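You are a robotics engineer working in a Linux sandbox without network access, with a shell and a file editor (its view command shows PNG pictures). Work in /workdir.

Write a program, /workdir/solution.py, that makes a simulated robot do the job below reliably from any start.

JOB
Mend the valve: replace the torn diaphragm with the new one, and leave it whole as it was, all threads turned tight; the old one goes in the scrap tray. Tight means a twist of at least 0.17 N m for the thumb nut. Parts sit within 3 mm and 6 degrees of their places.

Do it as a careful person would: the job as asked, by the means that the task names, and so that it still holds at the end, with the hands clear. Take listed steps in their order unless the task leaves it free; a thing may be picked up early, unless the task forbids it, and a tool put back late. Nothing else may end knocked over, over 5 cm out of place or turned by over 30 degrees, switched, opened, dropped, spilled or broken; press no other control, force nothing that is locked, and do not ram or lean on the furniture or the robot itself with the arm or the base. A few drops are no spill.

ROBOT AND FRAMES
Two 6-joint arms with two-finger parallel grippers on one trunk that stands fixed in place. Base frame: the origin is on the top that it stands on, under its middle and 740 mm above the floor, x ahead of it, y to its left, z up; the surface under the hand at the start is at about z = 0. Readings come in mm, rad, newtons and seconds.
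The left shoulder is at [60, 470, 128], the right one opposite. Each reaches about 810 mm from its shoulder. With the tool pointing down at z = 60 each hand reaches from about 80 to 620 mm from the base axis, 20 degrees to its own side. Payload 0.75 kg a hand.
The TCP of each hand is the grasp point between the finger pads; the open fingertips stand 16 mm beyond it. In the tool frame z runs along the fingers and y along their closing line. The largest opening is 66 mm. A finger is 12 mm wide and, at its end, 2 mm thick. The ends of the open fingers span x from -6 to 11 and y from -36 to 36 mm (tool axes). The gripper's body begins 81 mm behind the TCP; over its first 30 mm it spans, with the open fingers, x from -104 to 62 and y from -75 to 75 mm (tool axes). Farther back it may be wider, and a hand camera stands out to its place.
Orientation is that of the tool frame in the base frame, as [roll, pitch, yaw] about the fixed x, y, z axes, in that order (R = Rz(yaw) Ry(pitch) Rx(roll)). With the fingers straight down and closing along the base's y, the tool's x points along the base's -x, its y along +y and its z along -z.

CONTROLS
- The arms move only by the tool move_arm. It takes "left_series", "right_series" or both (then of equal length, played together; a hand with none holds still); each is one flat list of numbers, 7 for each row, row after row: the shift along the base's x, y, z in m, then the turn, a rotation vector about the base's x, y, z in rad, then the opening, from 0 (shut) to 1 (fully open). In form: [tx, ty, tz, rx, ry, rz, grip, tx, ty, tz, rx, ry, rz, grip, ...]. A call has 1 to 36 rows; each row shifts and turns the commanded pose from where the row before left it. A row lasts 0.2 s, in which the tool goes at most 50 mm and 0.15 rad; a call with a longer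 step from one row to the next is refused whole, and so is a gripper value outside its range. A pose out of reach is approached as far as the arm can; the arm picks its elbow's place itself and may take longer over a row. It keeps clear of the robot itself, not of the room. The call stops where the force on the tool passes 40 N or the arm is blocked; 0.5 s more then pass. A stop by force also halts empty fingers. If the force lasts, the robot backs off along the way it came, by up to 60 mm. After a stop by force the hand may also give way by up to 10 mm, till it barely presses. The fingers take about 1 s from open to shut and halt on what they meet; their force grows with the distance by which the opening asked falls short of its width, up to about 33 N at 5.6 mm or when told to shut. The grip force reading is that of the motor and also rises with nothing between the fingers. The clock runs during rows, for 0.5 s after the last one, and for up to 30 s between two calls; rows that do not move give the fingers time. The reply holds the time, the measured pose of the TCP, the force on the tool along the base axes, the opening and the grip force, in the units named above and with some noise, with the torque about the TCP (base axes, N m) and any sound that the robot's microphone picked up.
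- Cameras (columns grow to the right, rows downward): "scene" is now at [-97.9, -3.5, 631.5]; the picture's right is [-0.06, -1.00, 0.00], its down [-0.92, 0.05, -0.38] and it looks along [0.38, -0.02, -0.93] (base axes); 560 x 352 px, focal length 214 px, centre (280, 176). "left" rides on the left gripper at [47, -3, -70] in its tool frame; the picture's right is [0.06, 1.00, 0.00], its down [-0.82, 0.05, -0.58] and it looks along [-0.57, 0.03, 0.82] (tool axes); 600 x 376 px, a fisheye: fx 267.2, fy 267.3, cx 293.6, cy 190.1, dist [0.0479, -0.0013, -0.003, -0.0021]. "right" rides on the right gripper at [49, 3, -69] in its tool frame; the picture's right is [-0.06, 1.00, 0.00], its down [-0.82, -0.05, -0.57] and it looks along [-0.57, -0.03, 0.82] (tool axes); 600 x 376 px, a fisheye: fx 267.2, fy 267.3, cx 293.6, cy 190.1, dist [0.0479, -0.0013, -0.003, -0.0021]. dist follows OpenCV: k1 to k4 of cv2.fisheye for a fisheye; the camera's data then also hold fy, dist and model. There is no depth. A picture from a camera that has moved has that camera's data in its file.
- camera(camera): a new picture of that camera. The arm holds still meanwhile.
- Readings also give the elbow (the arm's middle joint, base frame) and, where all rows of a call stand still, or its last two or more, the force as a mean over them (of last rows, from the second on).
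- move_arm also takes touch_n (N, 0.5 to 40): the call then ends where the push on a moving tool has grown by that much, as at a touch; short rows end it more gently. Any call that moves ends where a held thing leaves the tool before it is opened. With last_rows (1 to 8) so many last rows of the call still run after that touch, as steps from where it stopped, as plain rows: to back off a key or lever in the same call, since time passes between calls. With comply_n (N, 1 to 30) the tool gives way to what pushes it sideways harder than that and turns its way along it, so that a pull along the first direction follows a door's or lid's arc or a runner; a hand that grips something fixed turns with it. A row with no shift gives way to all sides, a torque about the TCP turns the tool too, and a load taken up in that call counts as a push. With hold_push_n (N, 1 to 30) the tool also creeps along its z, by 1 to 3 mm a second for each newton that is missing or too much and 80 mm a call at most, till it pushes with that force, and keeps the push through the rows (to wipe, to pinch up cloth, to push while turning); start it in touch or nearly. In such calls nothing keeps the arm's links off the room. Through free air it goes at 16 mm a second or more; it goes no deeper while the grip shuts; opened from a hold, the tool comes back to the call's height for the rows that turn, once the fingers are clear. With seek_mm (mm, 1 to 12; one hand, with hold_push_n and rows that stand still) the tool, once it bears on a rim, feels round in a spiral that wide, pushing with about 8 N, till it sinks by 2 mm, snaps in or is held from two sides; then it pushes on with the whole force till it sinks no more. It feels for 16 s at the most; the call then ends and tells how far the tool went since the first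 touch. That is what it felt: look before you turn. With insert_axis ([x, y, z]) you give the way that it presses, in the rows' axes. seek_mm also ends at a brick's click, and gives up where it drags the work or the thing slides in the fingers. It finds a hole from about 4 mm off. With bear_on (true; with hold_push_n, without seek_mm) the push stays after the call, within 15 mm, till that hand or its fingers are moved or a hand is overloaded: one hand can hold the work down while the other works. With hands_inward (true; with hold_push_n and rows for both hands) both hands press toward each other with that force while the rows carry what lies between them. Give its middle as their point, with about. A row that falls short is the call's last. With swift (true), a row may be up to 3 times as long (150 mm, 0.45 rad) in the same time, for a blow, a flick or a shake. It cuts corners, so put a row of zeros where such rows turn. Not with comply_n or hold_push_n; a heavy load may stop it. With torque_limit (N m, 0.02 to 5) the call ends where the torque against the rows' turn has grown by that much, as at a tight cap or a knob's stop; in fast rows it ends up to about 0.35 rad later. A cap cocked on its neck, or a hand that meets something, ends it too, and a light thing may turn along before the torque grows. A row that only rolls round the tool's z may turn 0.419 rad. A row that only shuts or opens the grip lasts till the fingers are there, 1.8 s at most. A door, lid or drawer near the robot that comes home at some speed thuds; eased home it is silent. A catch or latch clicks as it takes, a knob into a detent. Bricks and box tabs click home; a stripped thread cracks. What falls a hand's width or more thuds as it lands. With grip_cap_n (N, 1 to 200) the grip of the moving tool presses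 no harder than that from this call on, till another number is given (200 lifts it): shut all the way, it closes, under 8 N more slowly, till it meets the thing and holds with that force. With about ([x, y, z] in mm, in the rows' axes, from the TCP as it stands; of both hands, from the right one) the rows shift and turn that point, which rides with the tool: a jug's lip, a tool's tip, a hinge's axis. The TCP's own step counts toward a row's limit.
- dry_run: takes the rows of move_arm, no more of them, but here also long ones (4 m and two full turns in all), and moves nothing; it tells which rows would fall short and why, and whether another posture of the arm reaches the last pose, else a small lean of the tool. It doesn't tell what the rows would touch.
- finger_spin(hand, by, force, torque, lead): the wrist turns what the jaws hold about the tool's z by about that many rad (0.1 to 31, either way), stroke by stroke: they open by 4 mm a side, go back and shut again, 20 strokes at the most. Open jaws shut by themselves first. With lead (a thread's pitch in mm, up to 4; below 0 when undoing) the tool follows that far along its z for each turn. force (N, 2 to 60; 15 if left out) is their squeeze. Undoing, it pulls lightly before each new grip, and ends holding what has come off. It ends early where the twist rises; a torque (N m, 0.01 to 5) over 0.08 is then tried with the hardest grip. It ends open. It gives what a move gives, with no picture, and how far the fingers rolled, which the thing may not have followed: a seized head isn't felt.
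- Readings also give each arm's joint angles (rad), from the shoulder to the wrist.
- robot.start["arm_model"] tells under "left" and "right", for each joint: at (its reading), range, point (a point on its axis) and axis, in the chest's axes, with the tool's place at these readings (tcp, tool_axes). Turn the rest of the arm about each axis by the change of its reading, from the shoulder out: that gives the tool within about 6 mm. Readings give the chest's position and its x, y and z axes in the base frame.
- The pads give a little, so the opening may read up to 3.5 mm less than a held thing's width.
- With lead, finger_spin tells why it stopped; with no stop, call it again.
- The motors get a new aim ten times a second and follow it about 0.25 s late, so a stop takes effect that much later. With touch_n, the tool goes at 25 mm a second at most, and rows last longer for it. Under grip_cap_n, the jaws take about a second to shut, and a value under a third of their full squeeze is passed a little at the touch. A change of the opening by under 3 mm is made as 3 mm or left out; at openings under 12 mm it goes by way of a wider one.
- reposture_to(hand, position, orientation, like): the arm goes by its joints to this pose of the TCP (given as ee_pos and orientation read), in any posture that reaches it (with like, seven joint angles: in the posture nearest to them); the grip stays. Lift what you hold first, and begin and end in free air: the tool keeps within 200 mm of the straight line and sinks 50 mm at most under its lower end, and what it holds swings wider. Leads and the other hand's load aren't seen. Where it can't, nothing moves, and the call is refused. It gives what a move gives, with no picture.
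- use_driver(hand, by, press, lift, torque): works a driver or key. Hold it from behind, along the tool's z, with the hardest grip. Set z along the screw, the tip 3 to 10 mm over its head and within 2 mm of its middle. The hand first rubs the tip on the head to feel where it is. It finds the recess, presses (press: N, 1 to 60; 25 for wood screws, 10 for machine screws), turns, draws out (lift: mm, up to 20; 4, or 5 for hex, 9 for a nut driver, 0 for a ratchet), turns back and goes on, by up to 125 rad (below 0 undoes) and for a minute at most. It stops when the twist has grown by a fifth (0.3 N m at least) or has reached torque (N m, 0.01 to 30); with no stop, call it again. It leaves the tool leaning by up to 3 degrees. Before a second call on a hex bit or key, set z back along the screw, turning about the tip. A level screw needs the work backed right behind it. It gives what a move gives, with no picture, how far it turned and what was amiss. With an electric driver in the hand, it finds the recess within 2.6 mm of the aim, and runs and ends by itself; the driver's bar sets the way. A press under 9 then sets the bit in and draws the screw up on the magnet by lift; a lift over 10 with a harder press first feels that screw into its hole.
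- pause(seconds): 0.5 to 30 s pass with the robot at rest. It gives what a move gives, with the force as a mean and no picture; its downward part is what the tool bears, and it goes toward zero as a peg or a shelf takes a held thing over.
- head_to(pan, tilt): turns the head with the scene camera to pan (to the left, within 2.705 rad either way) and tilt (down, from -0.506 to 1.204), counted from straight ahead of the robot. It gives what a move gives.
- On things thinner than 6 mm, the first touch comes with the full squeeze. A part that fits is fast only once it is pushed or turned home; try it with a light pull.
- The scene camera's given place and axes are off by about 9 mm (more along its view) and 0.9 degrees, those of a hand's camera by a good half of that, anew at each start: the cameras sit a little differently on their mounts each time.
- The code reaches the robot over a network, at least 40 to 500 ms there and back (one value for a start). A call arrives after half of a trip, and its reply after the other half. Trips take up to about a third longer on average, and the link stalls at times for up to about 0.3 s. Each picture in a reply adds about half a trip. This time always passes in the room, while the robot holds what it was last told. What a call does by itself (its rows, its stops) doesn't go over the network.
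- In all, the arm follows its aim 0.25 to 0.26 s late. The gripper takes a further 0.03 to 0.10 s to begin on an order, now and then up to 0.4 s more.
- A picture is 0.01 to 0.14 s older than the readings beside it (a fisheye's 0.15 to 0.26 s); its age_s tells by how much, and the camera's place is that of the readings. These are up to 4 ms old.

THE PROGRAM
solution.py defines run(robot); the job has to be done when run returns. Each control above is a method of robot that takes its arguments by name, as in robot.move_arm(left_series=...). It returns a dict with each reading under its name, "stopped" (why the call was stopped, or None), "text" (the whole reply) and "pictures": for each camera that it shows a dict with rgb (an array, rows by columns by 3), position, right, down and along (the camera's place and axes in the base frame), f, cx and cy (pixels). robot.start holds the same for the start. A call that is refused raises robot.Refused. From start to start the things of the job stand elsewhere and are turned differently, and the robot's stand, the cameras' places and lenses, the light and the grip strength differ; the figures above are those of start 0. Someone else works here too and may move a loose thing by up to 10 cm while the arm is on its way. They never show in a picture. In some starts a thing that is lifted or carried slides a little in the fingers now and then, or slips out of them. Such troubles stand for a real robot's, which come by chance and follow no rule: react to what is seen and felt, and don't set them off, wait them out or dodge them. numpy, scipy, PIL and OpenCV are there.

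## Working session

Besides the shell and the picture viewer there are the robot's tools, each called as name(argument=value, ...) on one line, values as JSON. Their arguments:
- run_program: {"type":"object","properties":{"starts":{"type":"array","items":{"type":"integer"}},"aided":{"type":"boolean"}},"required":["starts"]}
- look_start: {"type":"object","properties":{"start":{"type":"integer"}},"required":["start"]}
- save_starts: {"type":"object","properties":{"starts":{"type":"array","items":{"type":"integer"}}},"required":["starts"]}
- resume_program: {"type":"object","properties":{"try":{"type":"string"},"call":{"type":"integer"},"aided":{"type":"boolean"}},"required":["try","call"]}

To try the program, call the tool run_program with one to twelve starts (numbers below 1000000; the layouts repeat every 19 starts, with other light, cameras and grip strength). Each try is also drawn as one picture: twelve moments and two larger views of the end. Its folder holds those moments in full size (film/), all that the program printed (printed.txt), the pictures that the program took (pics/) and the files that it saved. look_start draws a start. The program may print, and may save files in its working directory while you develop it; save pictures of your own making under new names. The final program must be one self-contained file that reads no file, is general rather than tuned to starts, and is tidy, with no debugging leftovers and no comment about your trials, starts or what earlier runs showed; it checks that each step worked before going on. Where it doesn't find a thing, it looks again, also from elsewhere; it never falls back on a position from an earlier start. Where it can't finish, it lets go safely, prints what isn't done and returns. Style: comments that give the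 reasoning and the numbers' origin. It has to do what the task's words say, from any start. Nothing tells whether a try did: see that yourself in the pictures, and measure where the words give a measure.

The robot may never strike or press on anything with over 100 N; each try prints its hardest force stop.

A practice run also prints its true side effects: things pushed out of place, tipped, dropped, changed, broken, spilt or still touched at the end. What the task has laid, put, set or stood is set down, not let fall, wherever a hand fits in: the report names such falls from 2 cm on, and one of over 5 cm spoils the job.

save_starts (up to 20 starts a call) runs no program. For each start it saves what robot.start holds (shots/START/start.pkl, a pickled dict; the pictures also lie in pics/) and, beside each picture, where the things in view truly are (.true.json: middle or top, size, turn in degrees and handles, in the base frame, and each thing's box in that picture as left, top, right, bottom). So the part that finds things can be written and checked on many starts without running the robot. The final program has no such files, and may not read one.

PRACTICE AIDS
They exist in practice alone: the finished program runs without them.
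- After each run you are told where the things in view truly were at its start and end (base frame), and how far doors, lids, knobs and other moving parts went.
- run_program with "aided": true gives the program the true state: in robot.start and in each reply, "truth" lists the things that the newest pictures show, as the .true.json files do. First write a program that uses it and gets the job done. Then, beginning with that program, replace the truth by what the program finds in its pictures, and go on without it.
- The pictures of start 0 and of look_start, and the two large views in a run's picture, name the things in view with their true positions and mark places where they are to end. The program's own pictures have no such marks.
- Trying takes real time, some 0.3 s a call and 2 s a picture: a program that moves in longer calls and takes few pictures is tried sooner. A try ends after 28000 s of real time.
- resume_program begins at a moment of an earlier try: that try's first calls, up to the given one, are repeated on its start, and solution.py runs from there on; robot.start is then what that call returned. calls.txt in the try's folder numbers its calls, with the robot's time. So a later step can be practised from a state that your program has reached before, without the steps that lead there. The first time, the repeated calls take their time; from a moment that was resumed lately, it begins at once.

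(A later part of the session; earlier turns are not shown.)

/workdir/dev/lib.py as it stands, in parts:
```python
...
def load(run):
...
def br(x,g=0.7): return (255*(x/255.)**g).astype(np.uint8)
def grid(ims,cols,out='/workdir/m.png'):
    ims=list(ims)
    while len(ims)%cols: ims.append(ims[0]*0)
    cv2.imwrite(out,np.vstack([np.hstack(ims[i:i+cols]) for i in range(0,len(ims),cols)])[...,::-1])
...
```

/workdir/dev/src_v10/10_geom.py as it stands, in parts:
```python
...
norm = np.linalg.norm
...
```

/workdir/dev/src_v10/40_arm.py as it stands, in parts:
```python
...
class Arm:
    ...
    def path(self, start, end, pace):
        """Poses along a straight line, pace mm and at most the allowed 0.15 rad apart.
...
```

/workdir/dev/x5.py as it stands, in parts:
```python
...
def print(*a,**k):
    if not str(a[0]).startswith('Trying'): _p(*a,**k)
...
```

run_program(starts=[548,549,550,551,552,553,554,555,556,557,558,559])

```text
start 548: the program ran to its end; ended at 3295 s after 1883 calls; force stops 0; side effects: none; picture: runs/052_start548/film.png
truly, at the start (base frame, mm): new diaphragm middle [325.0, 127.0, 12.0], turned 158.0 degrees; valve bonnet middle [210.0, 150.0, 106.0], turned -90.0 degrees; thumb nut middle [168.0, 192.0, 85.0], turned -90.0 degrees; thumb nut middle [252.0, 192.0, 85.0], turned -90.0 degrees; thumb nut middle [168.0, 108.0, 85.0], turned -90.0 degrees; thumb nut middle [252.0, 108.0, 85.0], turned -90.0 degrees; scrap tray top [180.0, -180.0, 4.0], turned -90.0 degrees; leaflet middle [490.0, 182.0, 133.0], turned -89.0 degrees; scrap tray middle [180.0, -180.0, 11.0], turned -90.0 degrees
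truly, at the end (base frame, mm): valve bonnet middle [210.0, 150.0, 106.0], turned -91.0 degrees; thumb nut middle [168.0, 192.0, 86.0], turned -82.0 degrees; thumb nut middle [252.0, 192.0, 86.0], turned -70.0 degrees; thumb nut middle [168.0, 108.0, 86.0], turned 55.0 degrees; thumb nut middle [252.0, 108.0, 86.0], turned -107.0 degrees; torn diaphragm middle [180.0, -176.0, 16.0], turned 61.0 degrees; scrap tray top [180.0, -179.0, 4.0], turned -90.0 degrees; leaflet middle [490.0, 182.0, 133.0], turned -89.0 degrees
Trying again: the thumb nut slipped out of the fingers.
Trying again: the fingers did not get hold of the thumb nut.
Trying again: the fingers did not get hold of the thumb nut.
Trying again: the fingers did not get hold of the thumb nut.
Trying again: the fingers did not get hold of the thumb nut.
Trying again: the thumb nut is not where it was.
Trying again: the thumb nut slipped out of the fingers.
The valve is mended.

start 549: the program ran to its end; ended at 2383 s after 1446 calls; force stops 0; side effects: none; picture: runs/052_start549/film.png
truly, at the start (base frame, mm): new diaphragm middle [266.0, -46.0, 12.0], turned -142.0 degrees; valve bonnet middle [210.0, 150.0, 106.0], turned -90.0 degrees; thumb nut middle [168.0, 192.0, 85.0], turned -90.0 degrees; thumb nut middle [252.0, 192.0, 85.0], turned -90.0 degrees; thumb nut middle [168.0, 108.0, 85.0], turned -90.0 degrees; thumb nut middle [252.0, 108.0, 85.0], turned -90.0 degrees; scrap tray top [180.0, -180.0, 4.0], turned -90.0 degrees; leaflet middle [474.0, 274.0, 133.0], turned -93.0 degrees; scrap tray middle [180.0, -180.0, 11.0], turned -90.0 degrees
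truly, at the end (base frame, mm): valve bonnet middle [210.0, 150.0, 106.0], turned -89.0 degrees; thumb nut middle [168.0, 192.0, 86.0], turned -82.0 degrees; thumb nut middle [252.0, 192.0, 86.0], turned -78.0 degrees; thumb nut middle [168.0, 108.0, 86.0], turned -83.0 degrees; thumb nut middle [252.0, 108.0, 86.0], turned -108.0 degrees; torn diaphragm middle [180.0, -182.0, 16.0], turned -133.0 degrees; scrap tray top [178.0, -180.0, 4.0], turned -90.0 degrees; leaflet middle [474.0, 274.0, 133.0], turned -93.0 degrees; scrap tray middle [178.0, -180.0, 11.0], turned -90.0 degrees
The valve is mended.

start 550: the program ran to its end; ended at 2217 s after 1567 calls; force stops 0; side effects: none; picture: runs/052_start550/film.png
truly, at the start (base frame, mm): new diaphragm middle [154.0, -58.0, 12.0], turned -20.0 degrees; valve bonnet middle [210.0, 150.0, 106.0], turned -90.0 degrees; thumb nut middle [168.0, 192.0, 85.0], turned -90.0 degrees; thumb nut middle [252.0, 192.0, 85.0], turned -90.0 degrees; thumb nut middle [168.0, 108.0, 85.0], turned -90.0 degrees; thumb nut middle [252.0, 108.0, 85.0], turned -90.0 degrees; scrap tray top [180.0, -180.0, 4.0], turned -90.0 degrees; leaflet middle [466.0, 85.0, 133.0], turned -82.0 degrees; scrap tray middle [180.0, -180.0, 11.0], turned -90.0 degrees
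truly, at the end (base frame, mm): valve bonnet middle [210.0, 151.0, 106.0], turned -90.0 degrees; thumb nut middle [168.0, 192.0, 86.0], turned -83.0 degrees; thumb nut middle [252.0, 192.0, 86.0], turned -82.0 degrees; thumb nut middle [168.0, 108.0, 86.0], turned -92.0 degrees; thumb nut middle [252.0, 108.0, 86.0], turned -106.0 degrees; torn diaphragm middle [181.0, -184.0, 16.0], turned -144.0 degrees; scrap tray top [180.0, -181.0, 4.0], turned -90.0 degrees; scrap tray middle [180.0, -181.0, 11.0], turned -90.0 degrees
Trying again: the thumb nut slipped out of the fingers.
The valve is mended.

start 551: the program ran to its end; ended at 2145 s after 1601 calls; force stops 0; side effects: none; picture: runs/052_start551/film.png
truly, at the start (base frame, mm): new diaphragm middle [143.0, 216.0, 12.0], turned 10.0 degrees; valve bonnet middle [260.0, 100.0, 106.0], turned -90.0 degrees; thumb nut middle [218.0, 142.0, 85.0], turned -90.0 degrees; thumb nut middle [302.0, 142.0, 85.0], turned -90.0 degrees; thumb nut middle [218.0, 58.0, 85.0], turned -90.0 degrees; thumb nut middle [302.0, 58.0, 85.0], turned -90.0 degrees; scrap tray top [227.0, -143.0, 4.0], turned -54.0 degrees; leaflet middle [495.0, 97.0, 133.0], turned -92.0 degrees
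truly, at the end (base frame, mm): valve bonnet middle [260.0, 99.0, 106.0], turned -90.0 degrees; thumb nut middle [218.0, 142.0, 86.0], turned -121.0 degrees; thumb nut middle [302.0, 142.0, 86.0], turned -142.0 degrees; thumb nut middle [218.0, 58.0, 86.0], turned -81.0 degrees; thumb nut middle [302.0, 58.0, 86.0], turned -107.0 degrees; torn diaphragm middle [227.0, -142.0, 16.0], turned 96.0 degrees; scrap tray top [227.0, -145.0, 4.0], turned -54.0 degrees
The valve is mended.

start 552: the program ran to its end; ended at 2586 s after 1637 calls; force stops 0; side effects: none; picture: runs/052_start552/film.png
truly, at the start (base frame, mm): new diaphragm middle [101.0, -89.0, 12.0], turned 87.0 degrees; valve bonnet middle [210.0, 50.0, 106.0], turned -90.0 degrees; thumb nut middle [168.0, 92.0, 85.0], turned -90.0 degrees; thumb nut middle [252.0, 92.0, 85.0], turned -90.0 degrees; thumb nut middle [168.0, 8.0, 85.0], turned -90.0 degrees; thumb nut middle [252.0, 8.0, 85.0], turned -90.0 degrees; scrap tray top [151.0, -244.0, 4.0], turned 60.0 degrees; leaflet middle [458.0, 190.0, 133.0], turned -77.0 degrees; scrap tray middle [151.0, -244.0, 11.0], turned 60.0 degrees
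truly, at the end (base frame, mm): valve bonnet middle [210.0, 50.0, 106.0], turned -90.0 degrees; thumb nut middle [168.0, 92.0, 86.0], turned -83.0 degrees; thumb nut middle [252.0, 92.0, 86.0], turned -126.0 degrees; thumb nut middle [168.0, 8.0, 86.0], turned -80.0 degrees; thumb nut middle [252.0, 8.0, 86.0], turned -124.0 degrees; torn diaphragm middle [151.0, -247.0, 16.0], turned -105.0 degrees; scrap tray top [150.0, -245.0, 4.0], turned 60.0 degrees; leaflet middle [458.0, 190.0, 133.0], turned -77.0 degrees; scrap tray middle [150.0, -245.0, 11.0], turned 60.0 degrees
Trying again: the spring is not where it was.
The valve is mended.

start 553: the program ran to its end; ended at 2250 s after 1584 calls; force stops 0; side effects: none; picture: runs/052_start553/film.png
truly, at the start (base frame, mm): new diaphragm middle [33.0, 138.0, 12.0], turned 1.0 degrees; valve bonnet middle [210.0, 150.0, 106.0], turned -90.0 degrees; thumb nut middle [168.0, 192.0, 85.0], turned -90.0 degrees; thumb nut middle [252.0, 192.0, 85.0], turned -90.0 degrees; thumb nut middle [168.0, 108.0, 85.0], turned -90.0 degrees; thumb nut middle [252.0, 108.0, 85.0], turned -90.0 degrees; scrap tray top [180.0, -180.0, 4.0], turned -90.0 degrees; leaflet middle [452.0, 220.0, 133.0], turned -87.0 degrees; scrap tray middle [180.0, -180.0, 11.0], turned -90.0 degrees
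truly, at the end (base frame, mm): valve bonnet middle [209.0, 149.0, 106.0], turned -90.0 degrees; thumb nut middle [168.0, 192.0, 86.0], turned -93.0 degrees; thumb nut middle [252.0, 192.0, 86.0], turned -81.0 degrees; thumb nut middle [168.0, 108.0, 86.0], turned -78.0 degrees; thumb nut middle [252.0, 108.0, 86.0], turned -125.0 degrees; torn diaphragm middle [179.0, -177.0, 16.0], turned 60.0 degrees; scrap tray top [180.0, -177.0, 4.0], turned -90.0 degrees; leaflet middle [452.0, 220.0, 133.0], turned -87.0 degrees; scrap tray middle [180.0, -177.0, 11.0], turned -90.0 degrees
The valve is mended.

start 554: the program ran to its end; ended at 2398 s after 1706 calls; force stops 0; side effects: none; picture: runs/052_start554/film.png
truly, at the start (base frame, mm): new diaphragm middle [313.0, -44.0, 12.0], turned 87.0 degrees; valve bonnet middle [90.0, -150.0, 106.0], turned 90.0 degrees; thumb nut middle [132.0, -192.0, 85.0], turned 90.0 degrees; thumb nut middle [48.0, -192.0, 85.0], turned 90.0 degrees; thumb nut middle [132.0, -108.0, 85.0], turned 90.0 degrees; thumb nut middle [48.0, -108.0, 85.0], turned 90.0 degrees; scrap tray top [120.0, 180.0, 4.0], turned 90.0 degrees
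truly, at the end (base frame, mm): valve bonnet middle [90.0, -150.0, 106.0], turned 90.0 degrees; thumb nut middle [132.0, -192.0, 86.0], turned 99.0 degrees; thumb nut middle [48.0, -192.0, 86.0], turned 159.0 degrees; thumb nut middle [132.0, -108.0, 86.0], turned 114.0 degrees; thumb nut middle [48.0, -108.0, 86.0], turned -148.0 degrees; torn diaphragm middle [118.0, 186.0, 16.0], turned -60.0 degrees; scrap tray top [120.0, 181.0, 4.0], turned 90.0 degrees
Trying again: the thumb nut slipped out of the fingers.
Trying again: the thumb nut slipped out of the fingers.
Trying again: the spring slipped out of the fingers.
Trying again: the thumb nut slipped out of the fingers.
The valve is mended.

start 555: the program ran to its end; ended at 2388 s after 1629 calls; force stops 0; side effects: none; picture: runs/052_start555/film.png
truly, at the start (base frame, mm): new diaphragm middle [257.0, -30.0, 12.0], turned -120.0 degrees; valve bonnet middle [210.0, 150.0, 106.0], turned -90.0 degrees; thumb nut middle [168.0, 192.0, 85.0], turned -90.0 degrees; thumb nut middle [252.0, 192.0, 85.0], turned -90.0 degrees; thumb nut middle [168.0, 108.0, 85.0], turned -90.0 degrees; thumb nut middle [252.0, 108.0, 85.0], turned -90.0 degrees; scrap tray top [180.0, -180.0, 4.0], turned -90.0 degrees; leaflet middle [408.0, 258.0, 133.0], turned -96.0 degrees; scrap tray middle [180.0, -180.0, 11.0], turned -90.0 degrees
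truly, at the end (base frame, mm): valve bonnet middle [211.0, 150.0, 106.0], turned -90.0 degrees; thumb nut middle [168.0, 192.0, 86.0], turned -125.0 degrees; thumb nut middle [252.0, 192.0, 86.0], turned -50.0 degrees; thumb nut middle [168.0, 108.0, 86.0], turned -79.0 degrees; thumb nut middle [252.0, 108.0, 86.0], turned -110.0 degrees; torn diaphragm middle [177.0, -175.0, 16.0], turned 60.0 degrees; scrap tray top [179.0, -177.0, 4.0], turned -90.0 degrees; leaflet middle [408.0, 258.0, 133.0], turned -96.0 degrees
Trying again: the thumb nut slipped out of the fingers.
Trying again: the spring slipped out of the fingers.
Trying again: the thumb nut slipped out of the fingers.
The valve is mended.

start 556: the program ran to its end; ended at 2480 s after 1434 calls; force stops 0; side effects: none; picture: runs/052_start556/film.png
truly, at the start (base frame, mm): new diaphragm middle [262.0, -8.0, 12.0], turned 106.0 degrees; valve bonnet middle [160.0, 100.0, 106.0], turned -90.0 degrees; thumb nut middle [118.0, 142.0, 85.0], turned -90.0 degrees; thumb nut middle [202.0, 142.0, 85.0], turned -90.0 degrees; thumb nut middle [118.0, 58.0, 85.0], turned -90.0 degrees; thumb nut middle [202.0, 58.0, 85.0], turned -90.0 degrees; scrap tray top [130.0, -230.0, 4.0], turned -90.0 degrees; leaflet middle [448.0, 100.0, 133.0], turned -88.0 degrees; scrap tray middle [130.0, -230.0, 11.0], turned -90.0 degrees
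truly, at the end (base frame, mm): valve bonnet middle [160.0, 101.0, 106.0], turned -90.0 degrees; thumb nut middle [118.0, 142.0, 86.0], turned -64.0 degrees; thumb nut middle [202.0, 142.0, 86.0], turned 9.0 degrees; thumb nut middle [118.0, 58.0, 86.0], turned -124.0 degrees; thumb nut middle [202.0, 58.0, 86.0], turned -111.0 degrees; torn diaphragm middle [128.0, -237.0, 16.0], turned 45.0 degrees; scrap tray top [130.0, -231.0, 4.0], turned -90.0 degrees; scrap tray middle [130.0, -231.0, 11.0], turned -90.0 degrees
The valve is mended.

start 557: the program ran to its end; ended at 2893 s after 1765 calls; force stops 0; side effects: none; picture: runs/052_start557/film.png
truly, at the start (base frame, mm): new diaphragm middle [114.0, 117.0, 12.0], turned -58.0 degrees; valve bonnet middle [310.0, 150.0, 106.0], turned -90.0 degrees; thumb nut middle [268.0, 192.0, 85.0], turned -90.0 degrees; thumb nut middle [352.0, 192.0, 85.0], turned -90.0 degrees; thumb nut middle [268.0, 108.0, 85.0], turned -90.0 degrees; thumb nut middle [352.0, 108.0, 85.0], turned -90.0 degrees; scrap tray top [324.0, -69.0, 4.0], turned -133.0 degrees; leaflet middle [547.0, 110.0, 133.0], turned -92.0 degrees
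truly, at the end (base frame, mm): valve bonnet middle [310.0, 150.0, 106.0], turned -90.0 degrees; thumb nut middle [268.0, 192.0, 86.0], turned -47.0 degrees; thumb nut middle [352.0, 192.0, 86.0], turned -80.0 degrees; thumb nut middle [268.0, 108.0, 86.0], turned -79.0 degrees; thumb nut middle [352.0, 108.0, 86.0], turned -103.0 degrees; torn diaphragm middle [324.0, -70.0, 16.0], turned 92.0 degrees; scrap tray top [325.0, -70.0, 4.0], turned -133.0 degrees
Trying again: the thumb nut slipped out of the fingers.
Trying again: the spring slipped out of the fingers.
Trying again: the fingers did not get hold of the spring.
Trying again: the fingers did not get hold of the spring.
Trying again: the thumb nut slipped out of the fingers.
The valve is mended.

start 558: the program ran to its end; ended at 2090 s after 1514 calls; force stops 0; side effects: none; picture: runs/052_start558/film.png
truly, at the start (base frame, mm): new diaphragm middle [246.0, 37.0, 12.0], turned 97.0 degrees; valve bonnet middle [160.0, 100.0, 106.0], turned -90.0 degrees; thumb nut middle [118.0, 142.0, 85.0], turned -90.0 degrees; thumb nut middle [202.0, 142.0, 85.0], turned -90.0 degrees; thumb nut middle [118.0, 58.0, 85.0], turned -90.0 degrees; thumb nut middle [202.0, 58.0, 85.0], turned -90.0 degrees; scrap tray top [130.0, -230.0, 4.0], turned -90.0 degrees; leaflet middle [409.0, 218.0, 133.0], turned -88.0 degrees; scrap tray middle [130.0, -230.0, 11.0], turned -90.0 degrees
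truly, at the end (base frame, mm): valve bonnet middle [161.0, 100.0, 106.0], turned -90.0 degrees; thumb nut middle [118.0, 142.0, 86.0], turned -80.0 degrees; thumb nut middle [202.0, 142.0, 86.0], turned -127.0 degrees; thumb nut middle [118.0, 58.0, 86.0], turned -67.0 degrees; thumb nut middle [202.0, 58.0, 86.0], turned -111.0 degrees; torn diaphragm middle [129.0, -237.0, 16.0], turned 52.0 degrees; scrap tray top [130.0, -230.0, 4.0], turned -90.0 degrees; leaflet middle [409.0, 218.0, 133.0], turned -88.0 degrees; scrap tray middle [130.0, -230.0, 11.0], turned -90.0 degrees
Trying again: the bonnet is not where it was.
The valve is mended.

start 559: the program ran to its end; ended at 2479 s after 1523 calls; force stops 0; side effects: none; picture: runs/052_start559/film.png
truly, at the start (base frame, mm): new diaphragm middle [147.0, -33.0, 12.0], turned -53.0 degrees; valve bonnet middle [210.0, 150.0, 106.0], turned -90.0 degrees; thumb nut middle [168.0, 192.0, 85.0], turned -90.0 degrees; thumb nut middle [252.0, 192.0, 85.0], turned -90.0 degrees; thumb nut middle [168.0, 108.0, 85.0], turned -90.0 degrees; thumb nut middle [252.0, 108.0, 85.0], turned -90.0 degrees; scrap tray top [180.0, -180.0, 4.0], turned -90.0 degrees; leaflet middle [478.0, 152.0, 133.0], turned -96.0 degrees; scrap tray middle [180.0, -180.0, 11.0], turned -90.0 degrees
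truly, at the end (base frame, mm): valve bonnet middle [210.0, 150.0, 106.0], turned -91.0 degrees; thumb nut middle [168.0, 192.0, 86.0], turned -82.0 degrees; thumb nut middle [252.0, 192.0, 86.0], turned -37.0 degrees; thumb nut middle [168.0, 108.0, 86.0], turned -124.0 degrees; thumb nut middle [252.0, 108.0, 86.0], turned -104.0 degrees; torn diaphragm middle [180.0, -181.0, 16.0], turned -135.0 degrees; scrap tray top [181.0, -180.0, 4.0], turned -90.0 degrees; leaflet middle [478.0, 152.0, 133.0], turned -96.0 degrees
The valve is mended.
```

```bash
cd /workdir/dev; cmp ../solution.py final_v10.py && cmp ../solution.py ../runs/052_start548/solution.py && echo "solution.py is the file that ran"; ls ../runs/052_start548 ../runs/052_start548/film; ls ../runs/052_start548/pics | wc -l; ls ../runs/052_start548/pics | tail -4; tail -25 ../runs/052_start549/calls.txt | cut -c1-220; cat t45.py
```

```text
solution.py is the file that ran
../runs/052_start548:
calls.txt
film
film.png
pics
printed.txt
solution.py

../runs/052_start548/film:
00_0s.png
01_146s.png
02_517s.png
03_944s.png
04_1293s.png
05_1373s.png
06_1475s.png
07_1750s.png
08_2140s.png
09_2497s.png
10_2917s.png
11_3295s.png
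414
995_left.json
995_left.png
997_scene.json
997_scene.png
1422 2342.4 s camera
1423 2344.2 s move_arm
1424 2345.7 s move_arm
1425 2347.6 s move_arm
1426 2347.8 s camera
1427 2350.0 s move_arm
1428 2351.4 s move_arm
1429 2352.6 s move_arm
1430 2353.8 s move_arm
1431 2355.2 s move_arm
1432 2356.6 s move_arm
1433 2358.7 s move_arm
1434 2358.9 s camera
1435 2359.6 s dry_run
1436 2361.8 s move_arm
1437 2367.6 s move_arm
1438 2368.0 s dry_run
1439 2371.2 s move_arm
1440 2373.2 s move_arm
1441 2374.6 s move_arm
1442 2374.9 s camera
1443 2375.5 s dry_run
1444 2378.1 s move_arm
1445 2381.4 s move_arm
1446 2382.6 s move_arm
from lib import *
d='/workdir/runs/'+sys.argv[1]+'/pics/'; ims=[]
for n in sys.argv[2:]:
    f=glob.glob(d+n+'_*.png')[0]; im=cv2.imread(f)[...,::-1]
    if 'scene' not in f: im=im[::-1,::-1]
    im=cv2.resize(br(im),(600,376)); cv2.putText(im,n,(5,20),0,.7,(255,255,0),2); ims.append(im); print(n,json.load(open(f[:-3]+'json'))['position'])
grid(ims,3)
```

View /workdir/runs/052_start548/film.png

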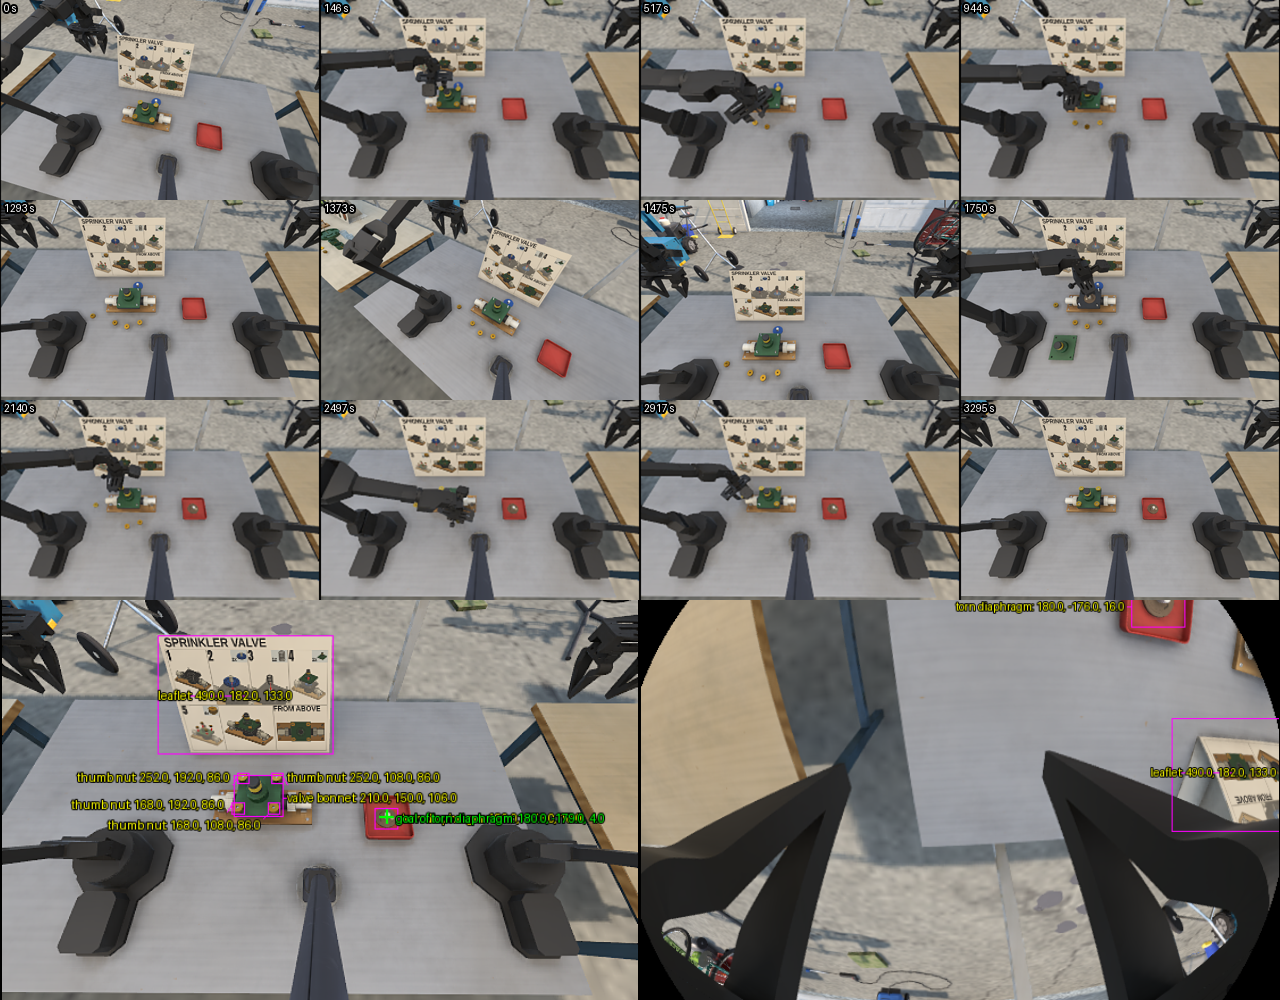

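```bash
cd /workdir/dev; cat > t56.py <<'E'
from lib import *
import os
VALVE={548:(210,150),549:(210,150),550:(210,150),551:(260,100),552:(210,50),553:(210,150),554:(90,-150),555:(210,150),556:(160,100),557:(310,150),558:(160,100),559:(210,150)}
ims=[]
for s,xy in VALVE.items():
    fs=[f for f in glob.glob(f'/workdir/runs/052_start{s}/pics/*.png') if 'scene' not in f]
    for f in sorted(fs,key=lambda f:-int(os.path.basename(f).split('_')[0])):
        p=np.array(json.load(open(f[:-3]+'json'))['position'])
        if norm(p-(*xy,70))>150: continue
        im=cv2.imread(f)[...,::-1]; r,g,b=cv2.split(im.astype(np.float32)); m=(b-np.maximum(r,g))/(b+25)>.22
        if m.sum()>3500:
            y,x=np.median(np.argwhere(m),0).astype(int)
            c=cv2.resize(br(np.pad(im,((120,120),(120,120),(0,0)))[y:y+240,x:x+240][::-1,::-1]),(340,340)); cv2.putText(c,f'{s}',(5,22),0,.7,(255,255,0),2); ims.append(c); print(s,os.path.basename(f)); break
    else: print(s,'none')
grid(ims,4)
E
ulimit -v 3500000; timeout 300 python3 t56.py; cat ../runs/052_start*/printed.txt | sort | uniq -c; grep -c slipped ../runs/052_start*/printed.txt
```

```text
548 1188_left.png
549 825_left.png
550 981_left.png
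551 932_left.png
552 995_left.png
553 908_left.png
554 1017_right.png
555 976_left.png
556 858_left.png
557 1095_left.png
558 867_left.png
559 875_left.png
     12 The valve is mended.
      1 Trying again: the bonnet is not where it was.
      2 Trying again: the fingers did not get hold of the spring.
      4 Trying again: the fingers did not get hold of the thumb nut.
      1 Trying again: the spring is not where it was.
      3 Trying again: the spring slipped out of the fingers.
      1 Trying again: the thumb nut is not where it was.
     10 Trying again: the thumb nut slipped out of the fingers.
../runs/052_start548/printed.txt:2
../runs/052_start549/printed.txt:0
../runs/052_start550/printed.txt:1
../runs/052_start551/printed.txt:0
../runs/052_start552/printed.txt:0
../runs/052_start553/printed.txt:0
../runs/052_start554/printed.txt:4
../runs/052_start555/printed.txt:3
../runs/052_start556/printed.txt:0
../runs/052_start557/printed.txt:3
../runs/052_start558/printed.txt:0
../runs/052_start559/printed.txt:0
```

View /workdir/m.png

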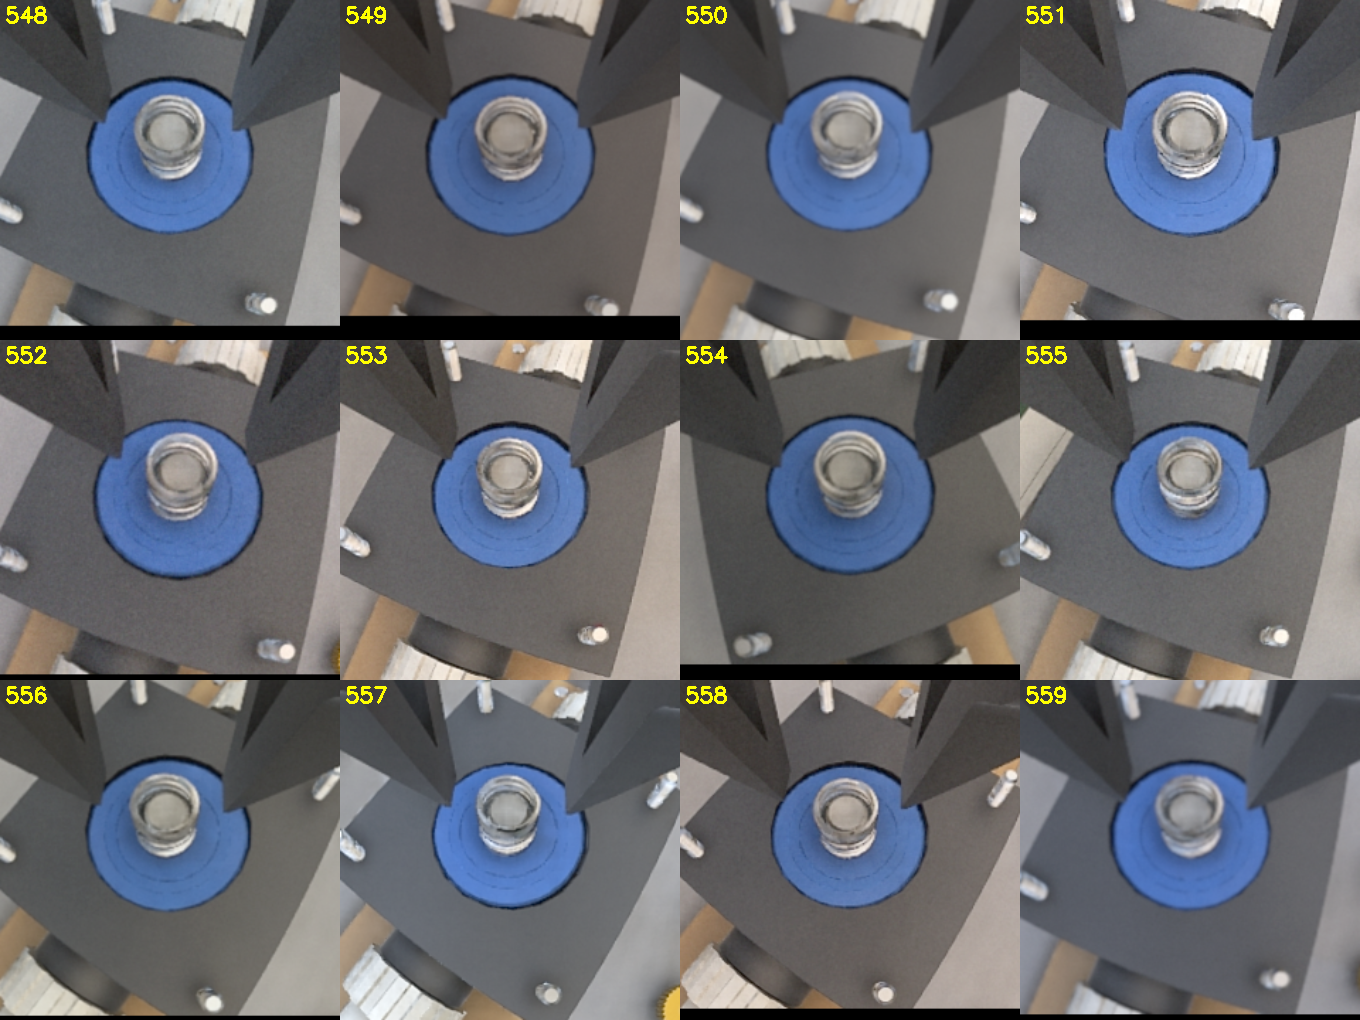

